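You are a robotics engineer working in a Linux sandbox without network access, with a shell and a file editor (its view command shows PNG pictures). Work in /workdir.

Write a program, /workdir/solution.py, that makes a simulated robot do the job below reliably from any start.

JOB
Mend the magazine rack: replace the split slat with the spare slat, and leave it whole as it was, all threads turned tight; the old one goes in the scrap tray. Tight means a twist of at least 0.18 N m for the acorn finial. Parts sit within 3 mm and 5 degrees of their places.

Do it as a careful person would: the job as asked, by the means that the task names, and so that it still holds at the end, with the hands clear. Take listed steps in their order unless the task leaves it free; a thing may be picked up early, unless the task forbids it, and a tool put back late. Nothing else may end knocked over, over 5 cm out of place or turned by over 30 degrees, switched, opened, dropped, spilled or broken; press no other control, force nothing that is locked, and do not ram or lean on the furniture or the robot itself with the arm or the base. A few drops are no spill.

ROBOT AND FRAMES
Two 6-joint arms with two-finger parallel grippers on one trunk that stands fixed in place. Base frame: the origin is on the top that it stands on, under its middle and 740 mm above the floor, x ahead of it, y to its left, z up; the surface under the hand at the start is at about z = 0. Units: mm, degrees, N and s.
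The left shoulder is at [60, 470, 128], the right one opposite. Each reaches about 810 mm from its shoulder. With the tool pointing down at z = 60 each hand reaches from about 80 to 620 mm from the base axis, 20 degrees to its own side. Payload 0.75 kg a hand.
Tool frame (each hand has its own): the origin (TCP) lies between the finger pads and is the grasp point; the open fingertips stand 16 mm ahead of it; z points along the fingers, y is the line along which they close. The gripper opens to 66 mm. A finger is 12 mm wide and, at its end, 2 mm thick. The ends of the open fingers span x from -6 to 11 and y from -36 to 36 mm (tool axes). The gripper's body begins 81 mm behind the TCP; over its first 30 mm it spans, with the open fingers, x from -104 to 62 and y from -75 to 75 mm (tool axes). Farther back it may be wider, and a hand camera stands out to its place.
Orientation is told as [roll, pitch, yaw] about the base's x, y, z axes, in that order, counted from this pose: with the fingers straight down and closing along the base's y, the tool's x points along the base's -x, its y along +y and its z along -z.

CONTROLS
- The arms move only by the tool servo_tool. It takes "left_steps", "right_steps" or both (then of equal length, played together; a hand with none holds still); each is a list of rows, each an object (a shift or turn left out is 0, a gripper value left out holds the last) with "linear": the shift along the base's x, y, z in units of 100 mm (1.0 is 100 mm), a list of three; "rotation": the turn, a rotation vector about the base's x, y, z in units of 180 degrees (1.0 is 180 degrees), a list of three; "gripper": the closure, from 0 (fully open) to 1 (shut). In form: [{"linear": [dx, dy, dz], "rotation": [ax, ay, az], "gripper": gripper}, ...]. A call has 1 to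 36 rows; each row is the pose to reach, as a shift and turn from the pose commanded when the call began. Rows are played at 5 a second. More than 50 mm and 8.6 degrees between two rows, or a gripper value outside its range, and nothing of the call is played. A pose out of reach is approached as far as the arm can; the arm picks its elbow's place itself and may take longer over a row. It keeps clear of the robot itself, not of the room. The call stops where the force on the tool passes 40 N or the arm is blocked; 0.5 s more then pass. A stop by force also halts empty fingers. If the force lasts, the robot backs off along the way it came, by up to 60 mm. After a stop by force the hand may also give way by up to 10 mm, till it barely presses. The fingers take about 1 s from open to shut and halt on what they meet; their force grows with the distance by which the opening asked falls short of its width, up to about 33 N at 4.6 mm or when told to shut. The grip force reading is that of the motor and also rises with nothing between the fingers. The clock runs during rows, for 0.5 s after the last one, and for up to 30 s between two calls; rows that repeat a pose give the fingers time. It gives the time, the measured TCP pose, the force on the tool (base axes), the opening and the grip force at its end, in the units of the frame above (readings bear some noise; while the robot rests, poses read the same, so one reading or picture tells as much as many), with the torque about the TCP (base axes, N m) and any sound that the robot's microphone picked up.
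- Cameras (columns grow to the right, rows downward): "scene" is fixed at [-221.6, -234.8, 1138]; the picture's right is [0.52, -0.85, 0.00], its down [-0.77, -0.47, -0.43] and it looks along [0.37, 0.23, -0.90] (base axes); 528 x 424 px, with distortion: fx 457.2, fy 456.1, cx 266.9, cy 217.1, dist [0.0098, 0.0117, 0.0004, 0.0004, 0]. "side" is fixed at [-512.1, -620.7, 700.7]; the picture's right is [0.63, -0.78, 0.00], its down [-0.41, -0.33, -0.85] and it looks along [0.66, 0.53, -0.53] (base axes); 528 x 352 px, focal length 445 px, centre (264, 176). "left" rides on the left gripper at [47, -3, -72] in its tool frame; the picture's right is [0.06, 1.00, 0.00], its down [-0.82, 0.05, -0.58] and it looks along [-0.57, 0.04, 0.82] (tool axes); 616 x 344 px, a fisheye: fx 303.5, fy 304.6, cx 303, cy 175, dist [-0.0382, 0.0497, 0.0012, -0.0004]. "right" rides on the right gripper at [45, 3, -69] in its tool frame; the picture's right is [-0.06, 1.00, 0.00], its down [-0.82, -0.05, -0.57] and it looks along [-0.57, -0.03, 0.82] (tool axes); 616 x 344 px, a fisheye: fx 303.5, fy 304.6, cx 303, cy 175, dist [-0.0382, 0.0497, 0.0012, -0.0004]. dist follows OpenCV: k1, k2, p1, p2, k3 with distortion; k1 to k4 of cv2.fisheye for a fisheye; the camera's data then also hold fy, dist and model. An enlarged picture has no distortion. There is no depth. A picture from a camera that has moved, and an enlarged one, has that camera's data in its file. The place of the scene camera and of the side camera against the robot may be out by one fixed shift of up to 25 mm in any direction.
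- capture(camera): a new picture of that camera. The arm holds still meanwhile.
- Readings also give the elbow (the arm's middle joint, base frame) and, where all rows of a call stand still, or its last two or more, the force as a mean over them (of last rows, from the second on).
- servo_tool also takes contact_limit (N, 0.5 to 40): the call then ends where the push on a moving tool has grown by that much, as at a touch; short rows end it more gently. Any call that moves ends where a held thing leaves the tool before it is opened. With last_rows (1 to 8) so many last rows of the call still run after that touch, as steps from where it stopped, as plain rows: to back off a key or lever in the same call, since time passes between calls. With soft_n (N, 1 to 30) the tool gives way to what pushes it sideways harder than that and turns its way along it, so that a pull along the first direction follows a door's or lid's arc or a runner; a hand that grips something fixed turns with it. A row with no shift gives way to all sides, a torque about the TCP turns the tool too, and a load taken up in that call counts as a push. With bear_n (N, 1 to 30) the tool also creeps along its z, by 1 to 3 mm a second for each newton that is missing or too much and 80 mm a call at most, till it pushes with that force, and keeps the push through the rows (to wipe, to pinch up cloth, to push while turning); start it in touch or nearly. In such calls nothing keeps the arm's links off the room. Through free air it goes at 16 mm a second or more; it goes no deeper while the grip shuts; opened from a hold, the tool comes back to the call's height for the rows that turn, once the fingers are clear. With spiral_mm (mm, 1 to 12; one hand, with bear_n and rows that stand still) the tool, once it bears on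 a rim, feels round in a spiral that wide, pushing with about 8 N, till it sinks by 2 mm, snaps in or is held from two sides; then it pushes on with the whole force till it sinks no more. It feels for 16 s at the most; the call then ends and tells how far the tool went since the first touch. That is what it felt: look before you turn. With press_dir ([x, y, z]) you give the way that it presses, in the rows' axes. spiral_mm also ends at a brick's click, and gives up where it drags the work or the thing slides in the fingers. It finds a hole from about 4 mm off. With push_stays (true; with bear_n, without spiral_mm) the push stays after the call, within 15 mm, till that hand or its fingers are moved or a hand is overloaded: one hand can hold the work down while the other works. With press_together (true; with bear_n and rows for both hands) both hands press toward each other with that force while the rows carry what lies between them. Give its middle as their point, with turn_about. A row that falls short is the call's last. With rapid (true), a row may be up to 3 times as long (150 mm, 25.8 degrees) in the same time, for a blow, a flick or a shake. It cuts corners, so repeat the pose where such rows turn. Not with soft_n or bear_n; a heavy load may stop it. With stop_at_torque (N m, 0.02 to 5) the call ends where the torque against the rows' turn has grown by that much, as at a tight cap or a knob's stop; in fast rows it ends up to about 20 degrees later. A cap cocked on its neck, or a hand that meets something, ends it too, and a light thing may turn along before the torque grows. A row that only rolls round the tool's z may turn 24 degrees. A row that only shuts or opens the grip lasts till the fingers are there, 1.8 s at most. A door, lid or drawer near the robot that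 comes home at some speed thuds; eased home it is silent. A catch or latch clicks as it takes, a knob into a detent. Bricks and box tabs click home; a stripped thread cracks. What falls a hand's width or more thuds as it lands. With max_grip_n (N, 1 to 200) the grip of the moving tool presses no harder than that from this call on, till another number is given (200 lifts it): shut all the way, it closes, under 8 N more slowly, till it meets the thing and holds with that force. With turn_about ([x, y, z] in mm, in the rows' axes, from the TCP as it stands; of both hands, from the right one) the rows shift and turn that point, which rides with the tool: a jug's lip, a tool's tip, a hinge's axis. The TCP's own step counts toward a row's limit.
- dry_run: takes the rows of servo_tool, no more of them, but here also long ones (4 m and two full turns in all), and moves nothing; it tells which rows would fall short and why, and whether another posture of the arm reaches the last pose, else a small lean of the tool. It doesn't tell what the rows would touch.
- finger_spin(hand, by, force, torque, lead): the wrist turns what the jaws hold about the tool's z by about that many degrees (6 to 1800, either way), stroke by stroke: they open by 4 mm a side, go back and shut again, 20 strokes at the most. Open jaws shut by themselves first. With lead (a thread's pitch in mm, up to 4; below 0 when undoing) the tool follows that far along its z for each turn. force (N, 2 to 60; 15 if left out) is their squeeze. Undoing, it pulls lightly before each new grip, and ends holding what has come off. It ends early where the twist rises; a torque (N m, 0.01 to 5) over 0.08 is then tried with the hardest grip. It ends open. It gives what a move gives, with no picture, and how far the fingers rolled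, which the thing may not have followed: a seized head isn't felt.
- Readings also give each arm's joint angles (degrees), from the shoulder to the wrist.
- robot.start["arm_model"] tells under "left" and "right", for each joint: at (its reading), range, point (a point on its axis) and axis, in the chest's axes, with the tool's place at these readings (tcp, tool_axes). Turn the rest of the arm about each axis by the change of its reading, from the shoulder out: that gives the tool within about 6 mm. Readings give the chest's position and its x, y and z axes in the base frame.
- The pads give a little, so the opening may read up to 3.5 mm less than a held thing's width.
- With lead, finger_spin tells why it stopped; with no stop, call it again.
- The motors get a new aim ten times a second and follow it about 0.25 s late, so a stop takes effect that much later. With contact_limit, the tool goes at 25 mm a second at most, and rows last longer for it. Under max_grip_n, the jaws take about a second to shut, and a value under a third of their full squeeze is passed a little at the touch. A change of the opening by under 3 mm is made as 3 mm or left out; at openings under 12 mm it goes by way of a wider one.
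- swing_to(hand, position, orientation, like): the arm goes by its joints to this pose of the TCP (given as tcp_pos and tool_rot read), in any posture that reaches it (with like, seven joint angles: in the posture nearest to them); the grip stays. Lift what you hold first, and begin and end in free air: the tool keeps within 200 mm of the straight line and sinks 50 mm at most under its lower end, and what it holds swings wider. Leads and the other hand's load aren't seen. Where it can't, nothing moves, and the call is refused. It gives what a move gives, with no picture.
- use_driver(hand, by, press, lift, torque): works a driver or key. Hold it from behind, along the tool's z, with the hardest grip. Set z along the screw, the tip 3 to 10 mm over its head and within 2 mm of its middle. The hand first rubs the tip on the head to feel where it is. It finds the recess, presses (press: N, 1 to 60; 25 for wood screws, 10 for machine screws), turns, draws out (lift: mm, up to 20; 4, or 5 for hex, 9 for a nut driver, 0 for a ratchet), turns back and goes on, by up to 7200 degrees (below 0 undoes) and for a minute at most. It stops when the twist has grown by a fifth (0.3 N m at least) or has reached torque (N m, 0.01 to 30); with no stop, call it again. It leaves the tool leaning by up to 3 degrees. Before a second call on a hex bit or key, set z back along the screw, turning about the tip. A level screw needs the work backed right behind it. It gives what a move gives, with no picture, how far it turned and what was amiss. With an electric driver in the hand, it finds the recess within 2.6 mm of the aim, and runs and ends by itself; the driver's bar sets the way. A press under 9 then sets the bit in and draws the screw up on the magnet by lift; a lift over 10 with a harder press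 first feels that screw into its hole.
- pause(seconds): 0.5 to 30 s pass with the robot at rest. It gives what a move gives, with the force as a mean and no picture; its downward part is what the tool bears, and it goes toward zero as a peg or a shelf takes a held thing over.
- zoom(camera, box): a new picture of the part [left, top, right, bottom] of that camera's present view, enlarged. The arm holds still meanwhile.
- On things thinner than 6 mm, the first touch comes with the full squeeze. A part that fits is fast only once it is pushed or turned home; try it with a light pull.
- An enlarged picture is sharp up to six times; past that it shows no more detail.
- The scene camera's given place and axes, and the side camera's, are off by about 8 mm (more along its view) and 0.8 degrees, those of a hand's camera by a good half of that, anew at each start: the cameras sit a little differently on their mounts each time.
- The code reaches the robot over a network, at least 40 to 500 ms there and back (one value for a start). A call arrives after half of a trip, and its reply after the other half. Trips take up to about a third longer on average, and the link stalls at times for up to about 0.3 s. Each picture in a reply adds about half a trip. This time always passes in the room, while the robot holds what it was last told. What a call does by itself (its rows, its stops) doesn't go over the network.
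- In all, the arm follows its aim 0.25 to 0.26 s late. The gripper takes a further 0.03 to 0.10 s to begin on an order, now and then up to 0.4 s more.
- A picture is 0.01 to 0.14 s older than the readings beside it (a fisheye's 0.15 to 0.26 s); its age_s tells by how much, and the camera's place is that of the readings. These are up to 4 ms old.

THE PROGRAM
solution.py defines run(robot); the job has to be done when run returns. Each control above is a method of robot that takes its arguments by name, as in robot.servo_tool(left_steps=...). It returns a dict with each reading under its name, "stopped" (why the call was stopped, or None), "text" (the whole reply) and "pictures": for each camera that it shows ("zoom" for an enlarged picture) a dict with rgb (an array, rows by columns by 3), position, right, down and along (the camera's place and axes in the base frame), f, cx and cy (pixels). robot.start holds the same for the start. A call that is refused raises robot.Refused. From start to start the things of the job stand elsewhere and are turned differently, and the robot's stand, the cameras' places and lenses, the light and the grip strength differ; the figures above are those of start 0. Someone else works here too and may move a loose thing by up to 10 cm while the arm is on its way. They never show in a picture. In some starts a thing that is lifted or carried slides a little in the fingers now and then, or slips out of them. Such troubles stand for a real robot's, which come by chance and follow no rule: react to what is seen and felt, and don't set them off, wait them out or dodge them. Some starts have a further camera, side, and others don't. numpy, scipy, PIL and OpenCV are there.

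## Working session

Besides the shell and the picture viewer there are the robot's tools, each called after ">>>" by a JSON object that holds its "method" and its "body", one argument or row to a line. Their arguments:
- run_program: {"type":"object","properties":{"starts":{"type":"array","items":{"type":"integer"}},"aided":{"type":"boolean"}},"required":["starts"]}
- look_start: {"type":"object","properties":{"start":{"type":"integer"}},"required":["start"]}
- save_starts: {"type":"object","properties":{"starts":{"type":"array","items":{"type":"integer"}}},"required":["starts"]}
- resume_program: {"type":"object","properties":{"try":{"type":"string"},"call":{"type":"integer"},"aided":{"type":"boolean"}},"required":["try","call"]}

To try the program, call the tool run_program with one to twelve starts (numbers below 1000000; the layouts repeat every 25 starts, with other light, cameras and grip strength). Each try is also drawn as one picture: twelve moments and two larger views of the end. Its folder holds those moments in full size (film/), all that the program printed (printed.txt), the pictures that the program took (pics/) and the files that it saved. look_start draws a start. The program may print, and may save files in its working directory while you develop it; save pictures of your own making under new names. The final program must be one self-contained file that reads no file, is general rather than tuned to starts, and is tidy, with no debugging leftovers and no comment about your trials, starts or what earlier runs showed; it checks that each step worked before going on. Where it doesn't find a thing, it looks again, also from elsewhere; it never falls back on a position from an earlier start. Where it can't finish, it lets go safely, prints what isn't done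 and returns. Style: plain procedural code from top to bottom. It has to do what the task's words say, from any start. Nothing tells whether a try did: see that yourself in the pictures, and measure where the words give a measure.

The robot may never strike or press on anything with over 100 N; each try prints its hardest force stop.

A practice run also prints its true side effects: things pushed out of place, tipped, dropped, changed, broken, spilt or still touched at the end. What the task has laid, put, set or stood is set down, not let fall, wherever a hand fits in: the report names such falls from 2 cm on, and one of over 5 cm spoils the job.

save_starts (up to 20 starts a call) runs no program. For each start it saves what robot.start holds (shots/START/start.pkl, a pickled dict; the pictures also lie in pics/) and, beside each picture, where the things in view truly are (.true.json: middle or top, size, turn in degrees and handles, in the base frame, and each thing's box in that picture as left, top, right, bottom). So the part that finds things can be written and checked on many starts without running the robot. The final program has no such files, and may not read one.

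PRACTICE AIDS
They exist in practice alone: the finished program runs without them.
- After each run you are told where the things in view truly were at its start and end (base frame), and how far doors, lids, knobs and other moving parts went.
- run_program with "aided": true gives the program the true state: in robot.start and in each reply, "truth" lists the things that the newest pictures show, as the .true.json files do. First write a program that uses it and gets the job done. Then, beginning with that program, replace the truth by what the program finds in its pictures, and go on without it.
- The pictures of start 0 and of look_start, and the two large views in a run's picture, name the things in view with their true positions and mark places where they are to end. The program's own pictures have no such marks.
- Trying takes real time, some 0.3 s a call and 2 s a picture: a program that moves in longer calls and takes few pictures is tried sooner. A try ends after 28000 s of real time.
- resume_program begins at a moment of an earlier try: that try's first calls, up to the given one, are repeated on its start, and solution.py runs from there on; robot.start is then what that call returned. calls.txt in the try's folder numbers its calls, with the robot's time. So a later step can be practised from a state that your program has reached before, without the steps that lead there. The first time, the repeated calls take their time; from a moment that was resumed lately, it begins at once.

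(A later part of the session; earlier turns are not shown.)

```bash
cd /workdir; tail -n +81 runs/019_start0/log.txt | cut -c1-250; cat src/a_geom.py src/b_fit.py src/c_things.py
```

```text
tight clock 1030.7 wrist 50 T [-0.1, 0.13, 0.31] F [0.3, -3.0, 2.2] o 26.2 33.2 z 242.6 None
tight clock 1032.2 wrist 46 T [-0.01, 0.12, 0.38] F [0.6, -2.8, 2.6] o 26.2 33.5 z 242.6 None
tight clock 1033.7 wrist 43 T [-0.13, 0.08, 0.45] F [-0.1, -0.8, -0.4] o 26.2 33.2 z 242.6 None
tight clock 1035.2 wrist 39 T [0.17, 0.09, 0.52] F [0.6, -4.0, 2.9] o 26.2 32.8 z 242.6 None
tight clock 1036.7 wrist 35 T [-0.1, 0.04, 0.45] F [-1.9, -0.1, -0.1] o 26.2 32.7 z 242.6 None
tight clock 1038.2 wrist 30 T [0.15, 0.05, 0.39] F [-0.7, 1.2, -0.3] o 26.6 32.6 z 242.6 None
[([191.0, 126.0, 231.0], -177.0)]
shut clock 1042.4 wrist 60 T [-0.13, 0.1, -0.02] F [0.8, -1.6, 0.7] o 26.2 33.2 z 242.7 None
tight clock 1044.0 wrist 59 T [0.28, 0.05, 0.51] F [-1.6, 0.0, -0.1] o 26.2 33.2 z 242.7 None
tight clock 1045.5 wrist 55 T [0.48, 0.18, 0.41] F [-0.1, -2.3, 3.2] o 26.2 33.2 z 242.5 None
tight clock 1047.0 wrist 50 T [0.29, 0.12, 0.39] F [0.8, -2.9, 1.1] o 26.6 32.5 z 242.5 None
tight clock 1048.5 wrist 46 T [0.28, 0.11, 0.27] F [3.3, -7.6, 4.6] o 26.2 33.2 z 242.5 None
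tight clock 1050.1 wrist 42 T [0.26, 0.1, 0.27] F [1.3, -7.4, 4.6] o 26.2 33.2 z 242.5 None
tight clock 1051.6 wrist 38 T [0.08, 0.1, 0.42] F [1.0, -3.8, 1.9] o 26.2 33.5 z 242.5 None
tight clock 1053.1 wrist 35 T [0.13, 0.04, 0.44] F [-0.8, 0.9, -0.2] o 26.2 32.6 z 242.5 None
tight clock 1054.7 wrist 31 T [0.01, 0.06, 0.44] F [1.2, -3.4, 3.1] o 26.2 32.8 z 242.5 None
[([192.0, 126.0, 231.0], -180.0)]
shut clock 1059.7 wrist 57 T [-0.35, 0.12, -0.09] F [-1.0, 4.0, 0.3] o 26.2 33.1 z 242.6 None
import cv2
import numpy as np
from scipy.ndimage import gaussian_filter1d
from scipy.optimize import least_squares
from scipy.spatial import ConvexHull
from scipy.spatial.transform import Rotation

# ---------------------------------------------------------------- poses (4 x 4, mm and degrees)

X, Y, Z = np.eye(3)
FINGERS_DOWN = np.diag([-1.0, 1.0, -1.0])
FINGERS_DOWN_4 = np.diag([-1.0, 1.0, -1.0, 1])


def turn(vector):
    return cv2.Rodrigues(np.radians(np.asarray(vector, float)))[0]


def turn_of(matrix):
    return Rotation.from_matrix(matrix[:3, :3]).as_rotvec(degrees=True)


def pose(place=(0, 0, 0), axes=None):
    result = np.eye(4)
    result[:3, 3] = place
    if axes is not None:
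        result[:3, :3] = axes
    return result


def shift(x=0.0, y=0.0, z=0.0):
    return pose((x, y, z))


def spin(vector, about=(0, 0, 0)):
    axes = turn(vector)
    return pose(about - axes @ np.asarray(about, float), axes)


def inverse(frame):
    return pose(-frame[:3, :3].T @ frame[:3, 3], frame[:3, :3].T)


def carry(frame, points):
    return np.asarray(points, float) @ frame[:3, :3].T + frame[:3, 3]


def nudged(frame, step):
    """The frame shifted by step[:3] and turned by step[3:], in its own axes."""
    return frame @ pose(step[:3], turn(step[3:]))


def offset(frame, other):
    """The step that nudges frame into other."""
    between = inverse(frame) @ other
    return np.r_[between[:3, 3], turn_of(between)]


def heading(frame):
    return np.degrees(np.arctan2(frame[1, 0], frame[0, 0]))


def upright(x, y, z, yaw):
    return pose((x, y, z), turn(Z * yaw))


def unit(vectors):
    return vectors / np.maximum(np.linalg.norm(vectors, axis=-1, keepdims=True), 1e-9)


def wrapped(angle, period=360.0):
    return (angle + period / 2) % period - period / 2


# ---------------------------------------------------------------- cameras

def stated_pose(picture):
    axes = np.column_stack([picture["right"], picture["down"], picture["along"]])
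    return pose(picture["position"], Rotation.from_matrix(axes).as_matrix())


def project(picture, points):
    """Pixels of points that are given in the camera's axes."""
    x, y, z = np.moveaxis(np.asarray(points, float), -1, 0)
    k = picture.get("dist", np.zeros(5))
    if picture.get("model") == "fisheye":
        radius = np.maximum(np.hypot(x, y), 1e-9)
        a = np.minimum(np.arctan2(radius, z), 1.6)
        scale = a * (1 + k[0] * a ** 2 + k[1] * a ** 4 + k[2] * a ** 6 + k[3] * a ** 8) / radius
        u, v = x * scale, y * scale
    else:
        x, y = np.clip(np.array([x, y]) / np.maximum(z, 1e-3), -3, 3)
        r2 = x * x + y * y
        scale = 1 + k[0] * r2 + k[1] * r2 ** 2
        u = x * scale + 2 * k[2] * x * y + k[3] * (r2 + 2 * x * x)
        v = y * scale + k[2] * (r2 + 2 * y * y) + 2 * k[3] * x * y
    f = picture["f"]
    return np.stack([f * u + picture["cx"] - 0.5, picture.get("fy", f) * v + picture["cy"] - 0.5], -1)


def inside(picture, pixels, margin=0):
    rows, columns = picture["rgb"].shape[:2]
    return np.all((pixels >= margin) & (pixels <= np.array([columns, rows]) - 1 - margin), axis=-1)


def sample(image, pixels):
    flat = np.asarray(pixels, np.float32).reshape(-1, 2)
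    grid = np.resize(flat, (len(flat) // 512 + 1, 512, 2))
    values = cv2.remap(image, grid, None, cv2.INTER_LINEAR, borderMode=cv2.BORDER_REPLICATE)
    return values.reshape((-1,) + image.shape[2:])[:len(flat)].reshape(pixels.shape[:-1] + image.shape[2:])


# From the logarithms of red, green and blue to brightness, redness and yellowness.
SHADES = np.array([[0.3, 1, 0], [0.5, -1, 1], [0.2, 0, -1]], np.float32)


def colours(picture):
    if "colours" not in picture:
        picture["colours"] = picture["rgb"].astype(np.float32)
    return picture["colours"]


def shades(picture):
    """Brightness, redness and yellowness, on a scale that the light's strength does not change."""
    return np.log(colours(picture) + 14) @ SHADES

# ---------------------------------------------------------------- convex solids and their outlines

AIR, WALNUT, ASH, STEEL, RED, PAPER, ROBOT = range(7)


def solid(corners, stuff, bevel=0.0):
    corners = np.asarray(corners, float)
    hull = ConvexHull(corners)
    planes, face = np.unique(hull.equations.round(4) + 0.0, axis=0, return_inverse=True)
    ends, faces = [], []
    for facet, neighbours in enumerate(hull.neighbors):
        for k, other in enumerate(neighbours):
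            if face[facet] < face[other]:
                ends.append(corners[np.delete(hull.simplices[facet], k)])
                faces.append((face[facet], face[other]))
    return {"planes": planes, "ends": np.array(ends), "faces": np.array(faces), "stuff": stuff, "bevel": bevel}


def block(xs, ys, zs, stuff, bevel=0.0):
    return solid([(x, y, z) for x in xs for y in ys for z in zs], stuff, bevel)


def lathed(profile, stuff, sides=20):
    angles = np.arange(sides) * 2 * np.pi / sides
    return solid([(r * np.cos(a), r * np.sin(a), z) for r, z in profile for a in angles], stuff)


def placed(solids, frame):
    result = []
    for part in solids:
        planes = part["planes"] @ inverse(frame)
        result.append(dict(part, planes=planes, ends=carry(frame, part["ends"])))
    return result


def cast(solids, rays):
    """Distance, stuff and face normal of what each ray from the origin meets first."""
    distance = np.full(len(rays), 1e6)
    stuff = np.full(len(rays), AIR)
    normal = np.zeros((len(rays), 3))
    for part in solids:
        planes = part["planes"]
        rate = rays @ planes[:, :3].T
        reach = -planes[:, 3] / np.where(np.abs(rate) < 1e-9, 1e-9, rate)
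        entries = np.where(rate < -1e-9, reach, -1e9)
        entry = entries.max(1)
        hit = (entry < np.where(rate >= -1e-9, reach, 1e9).min(1)) & (entry > 0) & (entry < distance)
        distance[hit], stuff[hit] = entry[hit], part["stuff"]
        normal[hit] = planes[entries[hit].argmax(1), :3]
    return distance, stuff, normal


def outline(picture, solids, others, spacing):
    """Points on the edges of solids (camera's axes) that should show, and the stuff on each side."""
    points, tangents, owners = [], [], []
    for number, part in enumerate(solids):
        facing = part["planes"][part["faces"], 3] > 0
        normals = part["planes"][part["faces"], :3]
        sharp = np.sum(normals[:, 0] * normals[:, 1], 1) < 0.6
        rim = facing[:, 0] != facing[:, 1]
        keep = rim | (facing[:, 0] & sharp)
        start, span = part["ends"][keep, 0], np.diff(part["ends"][keep], axis=1)[:, 0]
        angle = np.linalg.norm(unit(start + span) - unit(start), axis=1)
        count = np.clip(np.round(angle * picture["f"] / spacing), 1, 150).astype(int)
        edge = np.repeat(np.arange(len(count)), count)
        share = (np.arange(len(edge)) - np.repeat(np.cumsum(count) - count, count) + 0.5) / count[edge]
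        near, far = (np.linalg.norm(p, axis=1)[edge] for p in (start, start + span))
        share = share * near / (share * near + (1 - share) * far)
        point, tangent = start[edge] + span[edge] * share[:, None], unit(span)[edge]
        both = normals[keep].sum(1)[edge]
        outward = unit(np.cross(point, tangent))
        outward *= np.sign(np.sum(outward * both, 1))[:, None]
        rounding = np.where(rim[keep][edge, None], outward, unit(both)) - both
        points.append(point + part["bevel"] * rounding)
        tangents.append(tangent)
        owners.append(np.column_stack([point, np.full(len(edge), number)]))
    points, tangents, owners = np.vstack(points), np.vstack(tangents), np.vstack(owners)
    keep = inside(picture, project(picture, points), 4) & (points[:, 2] > 15)
    points, tangents, owners = points[keep], tangents[keep], owners[keep]
    corners = owners[:, :3]
    depth = np.linalg.norm(corners, axis=1)
    across = unit(np.cross(corners, tangents))
    gap = across * (depth * 1.2 / picture["f"])[:, None]
    scene = solids + others
    seen = cast(scene, unit(corners))[0] > depth - 0.6
    (d0, s0, n0), (d1, s1, n1) = (cast(scene, unit(corners + sign * gap)) for sign in (-1, 1))
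    flush = (s0 == s1) & (np.sum(n0 * n1, 1) > 0.9) & (np.abs(d0 - d1) < 0.15 * depth)
    fingers = np.array([part["stuff"] == ROBOT for part in solids])[owners[:, 3].astype(int)]
    keep = seen & ~flush & np.where(fingers, s0 != s1, (s0 != ROBOT) & (s1 != ROBOT)) & (np.minimum(d0, d1) < depth + 30)
    return {"points": points[keep], "tangents": tangents[keep], "across": across[keep],
            "before": s0[keep], "behind": s1[keep], "owner": owners[keep, 3].astype(int)}


# ---------------------------------------------------------------- fitting outlines to a picture

# Typical brightness, redness and yellowness of each stuff, against the bench.
LOOKS = np.array([[0, 0, 0], [-0.7, 0.35, 0.15], [0.0, 0.12, 0.35], [0, 0, -0.1], [-0.5, 1.0, -0.05], [0.4, -0.03, -0.08],
                  [-1.2, 0, -0.1]])
CHANNEL_WEIGHT = np.array([1.0, 2.5, 2.0])


def edge_evidence(picture, edges, reach):
    """Looks across each expected edge; gives its pixel, its normal, and the places and strengths of steps."""
    points = edges["points"]
    pixels = project(picture, points)
    along = unit(project(picture, points + 0.2 * edges["tangents"]) - pixels)
    normal = along[:, ::-1] * [1, -1]
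    normal *= np.sign(np.sum(normal * (project(picture, points + 0.2 * edges["across"]) - pixels), 1))[:, None]
    steps = np.arange(-reach - 3, reach + 4)
    line = pixels[:, None] + steps[:, None] * normal[:, None]
    rows = np.array([sample(colours(picture), line + k * along[:, None]) for k in (-2, 0, 2)])
    level = gaussian_filter1d(rows.mean(0), 0.9, axis=1) + 14
    steep = gaussian_filter1d(rows.mean(0), 0.9, axis=1, order=1)
    slope = steep / level @ SHADES * CHANNEL_WEIGHT
    size = np.linalg.norm(slope, axis=2)
    steep = np.linalg.norm(steep @ SHADES * CHANNEL_WEIGHT, axis=2)
    askew = gaussian_filter1d(rows[2] - rows[0], 0.9, axis=1) / level @ SHADES * CHANNEL_WEIGHT
    askew = np.linalg.norm(askew, axis=2) / 4
    expected = unit((LOOKS[edges["behind"]] - LOOKS[edges["before"]]) * CHANNEL_WEIGHT)
    agreement = np.einsum("nsc,nc->ns", unit(slope), expected)
    trust = np.where((edges["before"] == edges["behind"])[:, None], 0.35, np.clip(0.55 + 0.6 * agreement, 0.15, 1))
    strength = trust * size ** 2 / (size ** 2 + 0.05 ** 2) * np.exp(-(askew / (0.4 * size + 1e-6)) ** 2)
    left, middle, right = steep[:, 2:-4], steep[:, 3:-3], steep[:, 4:-2]
    peak = (middle >= left) & (middle > right) & inside(picture, line[:, 3:-3], 2)
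    place = steps[3:-3] + 0.5 * (left - right) / np.minimum(left - 2 * middle + right, -1e-6)
    strength = np.where(peak, strength[:, 3:-3], 0)
    best = np.argsort(-strength, axis=1)[:, :2 + reach // 3]
    return pixels, normal, np.take_along_axis(place, best, 1), np.take_along_axis(strength, best, 1)


def support(moves, places, strengths, blur):
    """How well edges that are moved by so many pixels meet a step, and the steps that they meet."""
    match = strengths * np.exp(-0.5 * ((places - moves[..., None]) / blur) ** 2)
    best = match.argmax(-1)[..., None]
    return np.take_along_axis(match, best, -1)[..., 0], np.take_along_axis(np.broadcast_to(places, match.shape), best, -1)[..., 0]


def settle(slopes, places, strengths, guesses, centre, blurs, worth):
    """Climbs from each guess to the nearest best fit; gives the best of them and its information."""
    for blur in blurs:
        weight, target = support(guesses @ slopes.T, places, strengths, blur)
        weight = weight * worth / blur ** 2
        information = np.einsum("gn,ni,nj->gij", weight, slopes, slopes, optimize=True) + np.eye(len(centre))
        guesses = np.linalg.solve(information, ((weight * target) @ slopes + centre)[..., None])[..., 0]
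    scores = support(guesses @ slopes.T, places, strengths, blurs[-1])[0].sum(1) * worth
    best = np.argmax(scores - 0.5 * np.sum((guesses - centre) ** 2, 1))
    return guesses[best], information[best]


def fit(picture, solids, guess, freedom, others=(), spacing=6.0, worth=0.25):
    """Fits the pose of solids in the camera's axes.

    The columns of freedom are the steps (see nudged) by which the guess may well be wrong.
    Gives the pose, the share of the outline that was found, and the covariance of the step."""
    random = np.random.default_rng(0)
    state = np.zeros(freedom.shape[1])
    spread = np.eye(len(state))
    result = {"pose": guess, "share": 0.0, "count": 0, "cover": freedom @ freedom.T}
    for stage in range(5):
        frame = nudged(guess, freedom @ state)
        edges = outline(picture, placed(solids, frame), list(others), spacing)
        if len(edges["points"]) < 8:
            return result
        own = carry(inverse(frame), edges["points"])
        flow = np.stack([project(picture, carry(nudged(guess, freedom @ (state + step)), own))
                         for step in 0.01 * np.eye(len(state))], -1)
        flow = (flow - project(picture, edges["points"])[..., None]) / 0.01
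        doubt = np.percentile(np.linalg.norm(flow @ spread, axis=(1, 2)), 70)
        reach = int(np.clip(2.5 * doubt + 2, 4, 60))
        pixels, normal, places, strengths = edge_evidence(picture, edges, reach)
        slopes = np.einsum("nc,nck->nk", normal, flow)
        guesses = np.zeros((1, len(state)))
        if doubt > 1.5:
            trials = np.vstack([guesses, random.normal(size=(2500, len(state))) @ spread.T])
            few = random.permutation(len(slopes))[:250]
            grid = np.arange(-reach, reach + 1.0)
            blur = max(1.5, doubt / 6)
            table = support(np.repeat(grid[:, None], len(few), 1), places[few], strengths[few], blur)[0]
            index = np.clip(np.round(trials @ slopes[few].T).astype(int) + reach, 0, 2 * reach)
            rank = np.argsort(-table[index, np.arange(len(few))].sum(1))
            guesses = np.vstack([guesses, trials[rank[:24]]])
        blurs = np.geomspace(max(1.2, doubt / 5), 0.8, 12)
        step, information = settle(slopes, places, strengths, guesses, -state, blurs, worth)
        state = state + step
        spread = spread * min(0.35, 4 / max(doubt, 1e-3))
        if doubt <= 1.5 and np.abs(slopes @ step).max() < 1.5:
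            break
    match = support(slopes @ step, places, strengths, 0.9)[0]
    ideal = np.where(edges["before"] == edges["behind"], 0.35, 1.0)
    return {"pose": nudged(guess, freedom @ state), "share": match.sum() / ideal.sum(), "count": match.sum(),
            "cover": freedom @ np.linalg.inv(information) @ freedom.T,
            "edges": edges, "pixels": pixels + normal * (slopes @ step)[:, None], "match": match / ideal,
            "miss": support(slopes @ step, places, strengths, 2.0)[1] - slopes @ step, "normal": normal}


def freedom_about(frame, pivot, shifts, turns):
    """Steps of frame for shifts along, and turns about, the axes of pivot (both in the same axes)."""
    steps = np.diag(np.r_[np.broadcast_to(shifts, 3), np.broadcast_to(turns, 3)].astype(float))
    steps = steps[np.diag(steps) > 0]
    between = inverse(pivot) @ frame
    return np.column_stack([offset(frame, nudged(pivot, 0.01 * step) @ between) / 0.01 for step in steps])


# ---------------------------------------------------------------- the shapes of the things

HAND_BODY = [block(*spans, ROBOT) for spans in (
    ((-32, 32), (-76, 76), (-112, -78)), ((-106, -25), (-26, 26), (-145, -80)),
    ((30, 64), (-18, 18), (-100, -58)), ((-40, 40), (-40, 40), (-235, -110)))]


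def finger_solids(opening):
    """The two blades of a gripper in its tool frame, then all that lies behind them."""
    blade = [(7.7, 0, 16), (7.7, 2, 16), (-2, 0, 16), (-2, 2, 16), (15, 3.6, -20), (15, 17.5, -20),
             (-29.5, 7.7, -60), (-29.5, 25, -60), (15, 7.7, -60)]
    bulge = [(18 + 11 * np.cos(a), y, -30 + 11 * np.sin(a)) for a in np.arange(8) * np.pi / 4 for y in (5, 33)]
    root = [(x, y, z) for x in (-20, 20) for y, z in ((12, -25), (20, -25), (12, -60), (40, -60))]
    return [solid((np.array(shape) + Y * opening / 2) * [1, side, 1], ROBOT)
            for shape in (blade, bulge, root) for side in (-1, 1)] + HAND_BODY


# A slat's frame has its origin in the middle, y along it and z up; so has the rail's.
SLAT_END, SLAT_HEIGHT = 130.0, 24.85
SLAT = [block((-6, 6), (-108, 108), (-9.4, 9.4), ASH, 0.6)] + [
    solid([(x, side * y, up * z) for x in (-6, 6) for up in (-1, 1)
           for y, z in ((108, 10.4), (110, 12.4), (128, 12.4), (130, 10.4))], ASH, 0.4) for side in (-1, 1)]
RAIL = [block((-16, 16), (-156, 156), (-8, 8), WALNUT, 1.0)]
# A finial's frame has its origin in the middle of its foot.
FINIAL = [lathed([(10.5, 0), (10.5, 6), (8, 9)], WALNUT, 16),
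          lathed([(8, 10), (13, 13), (14, 16), (14, 24), (12.5, 30), (8.5, 35.5), (3, 38)], WALNUT, 16)]
TRAY_FLOOR = 4.0
TRAY = [block((-60, 60), (-155, 155), (0, TRAY_FLOOR), RED)] + [
    block(xs, ys, (TRAY_FLOOR, 35), RED) for side in (-1, 1)
    for xs, ys in (((side * 57, side * 60), (-155, 155)), ((-57, 57), (side * 152, side * 155)))]
# The leaflet leans back on a stand; its frame has its origin under the middle of its lower edge.
LEAFLET = placed([block((0, 1.5), (-210, 210), (0, 303), PAPER)], shift(2, 0, 3) @ spin(Y * 30))

# The rack's frame has its origin on the bench, under the middle of the side that comes apart; x points
# to the other side.
DEPTH, POST_Y, POST_TOP, RAIL_TOP, STUD_TOP, SLAT_FLOOR = 124.0, 136.0, 196.0, 212.0, 222.7, 44.0
STUD = [lathed([(2.9, POST_TOP), (2.9, STUD_TOP - 1.2), (1.9, STUD_TOP)], STEEL, 12)]


def slat_seat(level):
    return shift(z=SLAT_FLOOR + (level + 0.5) * SLAT_HEIGHT)


def rack_solids(slats=6, rail=True, finials=(-1, 1)):
    parts = [block((7, DEPTH - 7), (-126, 126), (18, 24), ASH)]
    for x in (0, DEPTH):
        parts.append(block((x - 7, x + 7), (-122, 122), (18, 44), WALNUT, 1.0))
    for side in (-1, 1):
        y = side * POST_Y
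        parts.append(block((DEPTH - 14, DEPTH + 14), (y - 14, y + 14), (0, POST_TOP), WALNUT, 1.0))
        parts.append(block((-14, 14), (side * 130.8, side * 150), (0, POST_TOP), WALNUT, 1.0))
        parts += [block(xs, (side * 122, side * 130.8), (0, POST_TOP), WALNUT, 1.0) for xs in ((-14, -6.3), (6.3, 14))]
        parts += [block((14, DEPTH - 14), (y - 7, y + 7), zs, WALNUT, 1.0) for zs in ((18, 44), (156, 182))]
        parts.append(block((DEPTH / 2 - 20, DEPTH / 2 + 20), (y - 4, y + 4), (44, 156), ASH, 0.5))
        parts += placed(FINIAL, shift(DEPTH, y, RAIL_TOP))
        parts += placed(FINIAL, shift(0, y, RAIL_TOP)) if side in finials else placed(STUD, shift(y=y))
    parts += placed(RAIL, shift(DEPTH, 0, POST_TOP + 8))
    for x, count in ((0, slats), (DEPTH, 6)):
        parts.append(block((x - 6, x + 6), (-130, 130), (47, SLAT_FLOOR + count * SLAT_HEIGHT - 3), ASH, 0.6))
    if rail:
        parts += placed(RAIL, shift(z=POST_TOP + 8))
    else:
        parts += placed(SLAT[1:], slat_seat(slats - 1))
    return parts


# For each kind of thing: one convex solid that holds it, the height of its origin when it stands on the
# bench, and its stuff with the flat patches (frame, half width, half length) by which it is spotted.
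BULK = {"slat": block((-6, 6), (-130, 130), (-12.4, 12.4), ASH), "rail": RAIL[0],
        "finial": block((-14, 14), (-14, 14), (0, 38), WALNUT), "tray": block((-60, 60), (-155, 155), (0, 35), RED),
        "rack": block((-16, DEPTH + 16), (-156, 156), (0, 250), WALNUT),
        "leaflet": solid([(x, y, z) for y in (-210, 210) for x, z in ((0, 0), (193, 0), (150, 266), (160, 266))], PAPER)}
STANDS_AT = {"slat": 12.4, "rail": 8.0, "finial": 0.0, "tray": 0.0, "rack": 0.0, "leaflet": 0.0}
PATCHES = {"slat": (ASH, [(shift(z=3), 2, 124)]), "rail": (WALNUT, [(shift(z=4), 11, 150)]),
           "finial": (WALNUT, [(shift(z=20), 7, 7)]), "tray": (RED, [(shift(z=20), 52, 147)]),
           "rack": (WALNUT, [(shift(x, 0, 206), 11, 150) for x in (0, DEPTH)]),
           "leaflet": (PAPER, [(shift(78, 0, 134) @ spin(-Y * 60), 144, 203)])}
SHAPES = {"slat": SLAT, "rail": RAIL, "finial": FINIAL, "tray": TRAY, "rack": rack_solids(), "leaflet": LEAFLET}


def kind(name):
    return name.split()[-1]


def edge_points(solids, spacing=20.0):
    return np.vstack([np.linspace(first, last, int(np.linalg.norm(last - first) / spacing) + 2)
                      for part in solids for first, last in part["ends"]])
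```

```bash
cd /workdir; cat src/d_world.py src/e_motion.py
```

```text
# ---------------------------------------------------------------- what is known, and how well
# Every uncertain quantity (an arm's errors, a camera's mount, a thing's pose) is a frame of six numbers
# that hangs on a parent. One Kalman filter holds them all, so each picture improves all that it bears on.

HANDS = ("left", "right")
SIDE = {"left": 1, "right": -1}
JOINTS = [0, 1, 3, 4, 5, 6]
PLAY = np.array([0.45, 0.45, 0.45, 0.1, 0.1, 0.1])
ON_BENCH = np.array([1, 1, 0, 0, 0, 1])


def arm_chain(world, hand, angles):
    """The tool's pose at these joint angles, and its change per degree of each joint."""
    model = world["models"][hand]
    frame = shift(*world["chest"])
    axes, points = [], []
    for joint, angle in zip(JOINTS, angles):
        axis, point = unit(np.array(model["axis"][joint])), np.array(model["point"][joint])
        axes.append(frame[:3, :3] @ axis)
        points.append(carry(frame, point))
        frame = frame @ spin(axis * (angle - model["at"][joint]), point)
    tool = frame @ pose(model["tcp"], Rotation.from_matrix(np.transpose(model["tool_axes"])).as_matrix())
    return tool, np.vstack([np.radians(np.cross(axes, tool[:3, 3] - points)).T, np.transpose(axes)])


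def angles_for(world, hand, tool, start):
    """The joint angles near start that bring the ideal arm to the pose tool, or None."""
    angles = np.array(start, float)
    for _ in range(40):
        frame, rates = arm_chain(world, hand, angles)
        miss = np.r_[tool[:3, 3] - frame[:3, 3], turn_of(tool[:3, :3] @ frame[:3, :3].T)]
        if np.abs(miss).max() < 0.01:
            return angles
        step = np.linalg.lstsq(rates, miss, rcond=1e-4)[0]
        angles += step * min(1, 25 / np.abs(step).max())
    return None


def located(world, name, frames=None):
    frames = frames or world["frames"]
    if name is None:
        return np.eye(4)
    if name in HANDS:
        return tool_at(world, name, world["angles"][name], frames)
    return located(world, world["parent"][name], frames) @ frames[name]


def tool_at(world, hand, angles, frames=None):
    """Where the tool truly is when the joints read these angles."""
    frames = frames or world["frames"]
    ideal = arm_chain(world, hand, angles + frames[hand + " joints"])[0]
    return base_error(world, hand, frames) @ ideal @ frames[hand + " tool"] @ frames[hand + " play"]


def base_error(world, hand, frames):
    foot = shift(*world["models"][hand]["point"][1])
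    return foot @ frames[hand + " base"] @ inverse(foot)


def ancestry(world, name):
    if name in HANDS:
        return {name + part for part in (" joints", " base", " tool", " play")}
    return set() if name is None else {name} | ancestry(world, world["parent"][name])


def stepped(value, step):
    return value + step if value.ndim == 1 else nudged(value, step)


def slot(world, name):
    start = 6 * list(world["frames"]).index(name)
    return slice(start, start + 6)


def define(world, name, value, doubts, parent=None):
    if name not in world["frames"]:
        world["cover"] = np.pad(world["cover"], (0, 6))
    world["frames"][name], world["parent"][name] = value, parent
    rows = slot(world, name)
    world["cover"][rows] = world["cover"][:, rows] = 0
    loosen(world, name, doubts)


def loosen(world, name, doubts):
    rows = slot(world, name)
    world["cover"][rows, rows] += np.diag(np.square(doubts) + 1e-6)


def relation(world, origin, name):
    """The pose of name in the axes of origin, and its change with everything that is uncertain."""
    def between(frames):
        return inverse(located(world, origin, frames)) @ located(world, name, frames)

    frames = world["frames"]
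    now = between(frames)
    slopes = np.zeros((6, len(world["cover"])))
    for key in ancestry(world, origin) ^ ancestry(world, name):
        changes = [offset(now, between({**frames, key: stepped(frames[key], step)})) for step in 0.01 * np.eye(6)]
        slopes[:, slot(world, key)] = np.transpose(changes) / 0.01
    return now, slopes


def doubt_of(world, origin, name):
    slopes = relation(world, origin, name)[1]
    return np.sqrt(np.diag(slopes @ world["cover"] @ slopes.T))


def hang(world, name, parent):
    """From now on name moves with parent."""
    value, slopes = relation(world, parent, name)
    change = np.eye(len(world["cover"]))
    change[slot(world, name)] = slopes
    world["cover"] = change @ world["cover"] @ change.T
    world["frames"][name], world["parent"][name] = value, parent


def force_onto(world, name, value, keep, doubts):
    """Gives name a new value; only the steps marked in keep are still in doubt as they were."""
    rows = slot(world, name)
    world["frames"][name] = value
    world["cover"][rows] *= np.reshape(keep, (6, 1))
    world["cover"][:, rows] *= keep
    loosen(world, name, doubts)


def learn(world, slopes, expected, step, left_over):
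    gain = world["cover"] @ slopes.T @ np.linalg.inv(expected)
    change = gain @ step
    world["cover"] = world["cover"] - gain @ (expected - left_over) @ gain.T
    world["cover"] = (world["cover"] + world["cover"].T) / 2
    for name, value in world["frames"].items():
        world["frames"][name] = stepped(value, change[slot(world, name)])


def read_pose(reading, hand):
    axes = Rotation.from_euler("xyz", reading[hand + "_tool_rot"], degrees=True).as_matrix()
    return pose(reading[hand + "_tcp_pos"], axes @ FINGERS_DOWN)


def take_reading(world, reading):
    """Takes in a reply. The play of an arm that has moved is no longer what it was."""
    world["reading"] = reading
    for hand in HANDS:
        told = np.array(reading[hand + "_joint angles"])[JOINTS]
        angles = angles_for(world, hand, read_pose(reading, hand), told)
        angles = told if angles is None else angles
        travel = np.abs(angles - world["angles"].get(hand, angles)).max()
        world["angles"][hand] = angles
        if travel > 0.01:
            kept = 0.93 * np.exp(-travel / 25)
            play = nudged(np.eye(4), kept * offset(np.eye(4), world["frames"][hand + " play"]))
            force_onto(world, hand + " play", play, np.full(6, kept), PLAY * np.sqrt(1 - kept ** 2))
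    return reading


def new_world(robot):
    start = robot.start
    world = {"robot": robot, "models": start["arm_model"], "chest": (0, 0, round(start["chest position"][2])),
             "frames": {}, "parent": {}, "cover": np.zeros((0, 0)), "angles": {}, "shapes": {}, "stated": {},
             "built": {"slats": 6, "rail": True, "finials": (-1, 1)}, "lens": {}, "command": {}, "lag": {}, "sure": {}}
    take_reading(world, start)
    for hand in HANDS:
        define(world, hand + " joints", np.zeros(6), (0.8, 0.6, 0.6, 2.5, 1.8, 3.0))
        define(world, hand + " base", np.eye(4), (6, 6, 3, 0.4, 0.4, 0.1))
        define(world, hand + " tool", np.eye(4), (1.2, 1.0, 1.2, 0.3, 0.3, 0.3))
        define(world, hand + " play", np.eye(4), PLAY)
        world["command"][hand] = read_pose(start, hand)
        world["lag"][hand] = USUAL_LAG.copy()
        world["sure"][hand] = False
    for camera, picture in start["pictures"].items():
        world["lens"][camera] = picture
        if camera in HANDS:
            world["stated"][camera] = inverse(read_pose(start, camera)) @ stated_pose(picture)
            define(world, camera + " camera", world["stated"][camera], (3.5, 3.5, 6, 0.5, 0.5, 0.5), camera)
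        else:
            world["stated"][camera] = stated_pose(picture)
            define(world, camera + " camera", stated_pose(picture), (12, 12, 18, 0.8, 0.8, 0.8))
    return world


# ---------------------------------------------------------------- looking

def viewed(world, camera, picture):
    """Hangs the picture's own frame (an enlarged one is turned) on its camera."""
    stated = world["stated"][camera]
    if camera in HANDS:
        stated = read_pose(world["reading"], camera) @ stated
    turned = (inverse(stated) @ stated_pose(picture))[:3, :3]
    enlarged = "model" not in picture and picture["f"] > 1.05 * world["lens"][camera]["f"]
    define(world, "picture", pose(axes=turned if enlarged else None), (0.1, 0.1, 0.2, 0.05, 0.05, 0.05), camera + " camera")
    return picture


def snap(world, camera, points=None, margin=15):
    """A new picture; enlarged to the given points (base frame) where that gains detail."""
    lens = world["lens"][camera]
    rows, columns = lens["rgb"].shape[:2]
    if points is not None:
        pixels = project(lens, carry(inverse(located(world, camera + " camera")), points))
        low = np.clip(pixels.min(0) - margin, 0, [columns - 60, rows - 60])
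        high = np.clip(pixels.max(0) + margin, low + 60, [columns, rows])
        if np.max(high - low) < 0.6 * columns:
            box = [int(value) for value in (*low, *high)]
            return viewed(world, camera, world["robot"].zoom(camera=camera, box=box)["pictures"]["zoom"])
    return viewed(world, camera, world["robot"].capture(camera=camera)["pictures"][camera])


def shape_of(world, name):
    if name in HANDS:
        return finger_solids(world["reading"][name + "_opening"])
    return world["shapes"][name]


def sight(world, picture, name, solids=None, hidden_by=(), least=0.35, spacing=6.0):
    """Finds name in the newest picture and learns from it. Gives the share of its outline that was found."""
    solids = solids or shape_of(world, name)
    guess, slopes = relation(world, "picture", name)
    expected = slopes @ world["cover"] @ slopes.T + np.diag(np.square([0.15, 0.15, 0.15, 0.05, 0.05, 0.05]))
    back = inverse(located(world, "picture"))
    others = placed(hidden_by, guess)
    for other in (*HANDS, *world["shapes"]):
        if other != name:
            others += placed(shape_of(world, other), back @ located(world, other))
    found = fit(picture, solids, guess, np.linalg.cholesky(expected), others, spacing)
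    step = offset(guess, found["pose"])
    surprise = np.sqrt(step @ np.linalg.solve(expected, step))
    good = found["share"] >= least and found["count"] >= 8 and surprise < 6
    TRACE(world, picture, name, found, step, surprise, good)
    if good:
        learn(world, slopes, expected, step, found["cover"])
    return found["share"] if good else 0.0


def sight_fingers(world, picture, hand):
    fingers = shape_of(world, hand)
    return sight(world, picture, hand, fingers[:2], fingers[2:], least=0.62, spacing=3.0)


# ---------------------------------------------------------------- moving
# A joint comes to rest behind its command, by an amount that depends on the way it last went. The rows
# are led by that lag (first row: going down, second row: going up), which is learnt as the arm moves.

USUAL_LAG = np.array([[0.05, 1.8, 0.6, 0.25, 0.3, 0.3], [-0.05, 0.0, 0.0, -0.25, -0.35, -0.3]])
LOWEST_ANGLES = np.array([-76.5, -100, 16, -170, -100, -172])
HIGHEST_ANGLES = np.array([76.5, 68, 175, 170, 124, 172])
FULL_OPENING, HAND_LENGTH, CARRY_HEIGHT = 66.0, 200.0, 290.0


def tool_pose(place, yaw, lean=0.0):
    """Fingers down, the hand's camera looking toward yaw; lean tips the fingers that way."""
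    return pose(place, turn(Z * yaw) @ turn(-Y * lean) @ FINGERS_DOWN)


def angles_at(world, hand, tool, start=None):
    """What the joints read when the tool truly is at this pose, or None."""
    frames = world["frames"]
    ideal = inverse(base_error(world, hand, frames)) @ tool @ inverse(frames[hand + " tool"] @ frames[hand + " play"])
    if start is None:
        waist, _, twist = wrist_places(world, hand, ideal)
        start = np.array([-SIDE[hand] * waist, 0, 90, 0, 90, SIDE[hand] * twist])
    angles = angles_for(world, hand, ideal, start + frames[hand + " joints"])
    return None if angles is None else angles - frames[hand + " joints"]


def wrist_places(world, hand, tools):
    """Bearing and distance of the wrist from the shoulder, and the hand's turn against the arm."""
    shoulder = np.add(world["chest"], world["models"][hand]["point"][1])
    wrist = tools[..., :3, 3] - HAND_LENGTH * tools[..., :3, 2] - shoulder
    bearing = np.degrees(np.arctan2(wrist[..., 1], wrist[..., 0]))
    yaw = np.degrees(np.arctan2(-tools[..., 0, 1], tools[..., 1, 1]))
    return bearing, np.linalg.norm(wrist, axis=-1), wrapped(yaw - bearing)


def leeway(world, hand, tools):
    """About how far the poses lie within the arm's reach, in mm."""
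    bearing, distance, twist = wrist_places(world, hand, tools)
    return np.min([np.radians(75 - np.abs(bearing)) * distance, 596 - distance, distance - 170, 4 * (160 - np.abs(twist))], 0)


def within_reach(world, hand, tool):
    """The nearest pose at the same height that the arm reaches well."""
    for _ in range(100):
        bearing, distance, _ = wrist_places(world, hand, tool)
        if abs(bearing) < 75 and distance < 597:
            break
        tool = shift(*(2 * X if abs(bearing) >= 75 else -2 * turn(Z * bearing) @ X)) @ tool
    return tool


def between(first, last, share):
    swing = turn_of(last[:3, :3] @ first[:3, :3].T)
    return pose(first[:3, 3] + share * (last[:3, 3] - first[:3, 3]), turn(share * swing) @ first[:3, :3])


def strides(first, last, step, swing):
    miss = offset(first, last)
    return int(np.ceil(max(np.linalg.norm(miss[:3]) / step, np.linalg.norm(miss[3:]) / swing, 1)))


def play(world, hand, commands, **options):
    """Plays commanded poses as rows. Gives why the arm stopped early, or None."""
    poses = [world["command"][hand]]
    for command in commands:
        first, count = poses[-1], strides(poses[-1], command, 48, 8.3)
        poses += [between(first, command, (k + 1) / count) for k in range(count)]
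    for begin in range(0, len(poses) - 1, 36):
        first, batch = poses[begin], poses[begin + 1:begin + 37]
        rows = [{"linear": list((row[:3, 3] - first[:3, 3]) / 100),
                 "rotation": list(turn_of(row[:3, :3] @ first[:3, :3].T) / 180)} for row in batch]
        reply = take_reading(world, world["robot"].servo_tool(**{hand + "_steps": rows}, **options))
        world["command"][hand] = batch[-1]
        adrift = np.linalg.norm(read_pose(reply, hand)[:3, 3] - batch[-1][:3, 3]) > 35
        if reply["stopped"] or adrift or "bear_n" in options or "soft_n" in options:
            lose_command(world, hand)
        if reply["stopped"] or adrift:
            return reply["stopped"] or "fell short"
    return None


def lose_command(world, hand):
    world["command"][hand] = arm_chain(world, hand, world["angles"][hand] - world["lag"][hand].mean(0))[0]
    world["sure"][hand] = False


def regain_command(world, hand):
    """Makes the commanded pose known again, by commanding it outright."""
    command = world["command"][hand]
    orientation = Rotation.from_matrix(command[:3, :3] @ FINGERS_DOWN).as_euler("xyz", degrees=True)
    try:
        take_reading(world, world["robot"].swing_to(hand=hand, position=list(command[:3, 3]), orientation=list(orientation),
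                                                    like=world["reading"][hand + "_joint angles"]))
        world["sure"][hand] = True
    except world["robot"].Refused:
        pass


def move(world, hand, *stops, step=30.0, swing=6.0, hold=0, free=True, **options):
    """Takes the tool along straight lines through true poses. Gives why it stopped early, or None."""
    lags = world["lag"][hand].copy()
    angles = begun = world["angles"][hand]
    commanded = angles_for(world, hand, world["command"][hand], angles)
    lag = lags.mean(0) if commanded is None else angles - commanded
    if free and np.linalg.norm(located(world, hand)[:3, 3] - stops[-1][:3, 3]) < 12:
        lags = np.array([np.clip(lag, lags[0], lags[0] + 1), np.clip(lag, lags[1] - 1, lags[1])])
    lag = np.clip(lag, lags[1], lags[0])
    first, commands = located(world, hand), []
    for stop in stops:
        count = strides(first, stop, step, swing)
        for k in range(count):
            ahead = angles_at(world, hand, between(first, stop, (k + 1) / count), angles)
            if ahead is None or np.any(((ahead < LOWEST_ANGLES) & (ahead < begun - 1)) | ((ahead > HIGHEST_ANGLES) & (ahead > begun + 1))):
                return "out of reach"
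            change, angles = ahead - angles, ahead
            lag = lag + np.clip(np.abs(change) / 0.12, 0, 1) * (np.where(change > 0, lags[1], lags[0]) - lag)
            commands.append(arm_chain(world, hand, angles - lag)[0])
        first = stop
    stopped = play(world, hand, commands + commands[-1:] * hold, **options)
    if free and world["sure"][hand] and not stopped:
        went = (np.abs(change) > 0.12) & (np.abs(world["angles"][hand] - begun) > 0.3)
        way = ((change > 0).astype(int), np.arange(6))
        world["lag"][hand][way] += 0.3 * went * np.clip(world["angles"][hand] - angles + lag - world["lag"][hand][way], -1, 1)
        world["lag"][hand] = np.sort(world["lag"][hand], 0)[::-1].copy()
    MOVED(world, hand, stops[-1], stopped, change, angles, lag)
    return stopped


def reach(world, hand, *stops, within=1.5, tries=3, **options):
    """Moves through free air and corrects until the tool is within so many mm of the last pose."""
    stopped = move(world, hand, *stops, hold=1, **options)
    for _ in range(tries):
        miss = offset(stops[-1], located(world, hand))
        if stopped or np.linalg.norm(np.r_[miss[:3] / within, miss[3:] / (0.5 + within / 3)]) < 1:
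            break
        if not world["sure"][hand]:
            regain_command(world, hand)
        stopped = move(world, hand, stops[-1], hold=1)
    if stopped:
        raise RuntimeError(f"the {hand} arm could not move on: {stopped}")


def raised(frame, height):
    return shift(z=height) @ frame


def at_height(frame, z):
    return raised(frame, z - frame[2, 3])


def travel(world, hand, goal, height=CARRY_HEIGHT, **options):
    """Up to a safe height, across the way that the joints turn, and down to the goal."""
    first = located(world, hand)
    ends = [within_reach(world, hand, at_height(end, max(end[2, 3], height))) for end in (first, goal)]
    begin, end = angles_at(world, hand, ends[0], world["angles"][hand]), angles_at(world, hand, ends[1])
    if begin is None or end is None:
        raise RuntimeError(f"the {hand} arm does not reach that far")
    shares = np.linspace(0, 1, int(np.abs(end - begin).max() / 15) + 2)
    stops = [at_height(tool_at(world, hand, begin + share * (end - begin)), np.interp(share, (0, 1), [end[2, 3] for end in ends]))
             for share in shares]
    reach(world, hand, *stops, goal, **options)


def set_grip(world, hand, opening, **options):
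    """Brings the fingers to an opening in mm (0 shuts them on what is there). Gives the opening reached."""
    rows = [{"gripper": float(np.clip(1 - opening / FULL_OPENING, 0, 1))}] * 2
    return take_reading(world, world["robot"].servo_tool(**{hand + "_steps": rows}, **options))[hand + "_opening"]


def roll(world, hand, degrees, step=20.0, **options):
    """Turns the wrist alone, anticlockwise as seen from behind the hand."""
    first = world["command"][hand]
    count = int(np.ceil(abs(degrees) / step))
    rows = [{"rotation": list(-first[:3, 2] * wrapped(degrees * (k + 1) / count) / 180)} for k in range(count)]
    reply = take_reading(world, world["robot"].servo_tool(**{hand + "_steps": rows}, **options))
    world["command"][hand] = first @ spin(-Z * degrees)
    if reply["stopped"]:
        lose_command(world, hand)
    return reply["stopped"]


def wrist_angle(world, hand):
    """How far the wrist is turned anticlockwise from the middle of its range."""
    tool, rates = arm_chain(world, hand, world["angles"][hand])
    return -world["angles"][hand][5] * np.sign(rates[3:, 5] @ tool[:3, 2])
```

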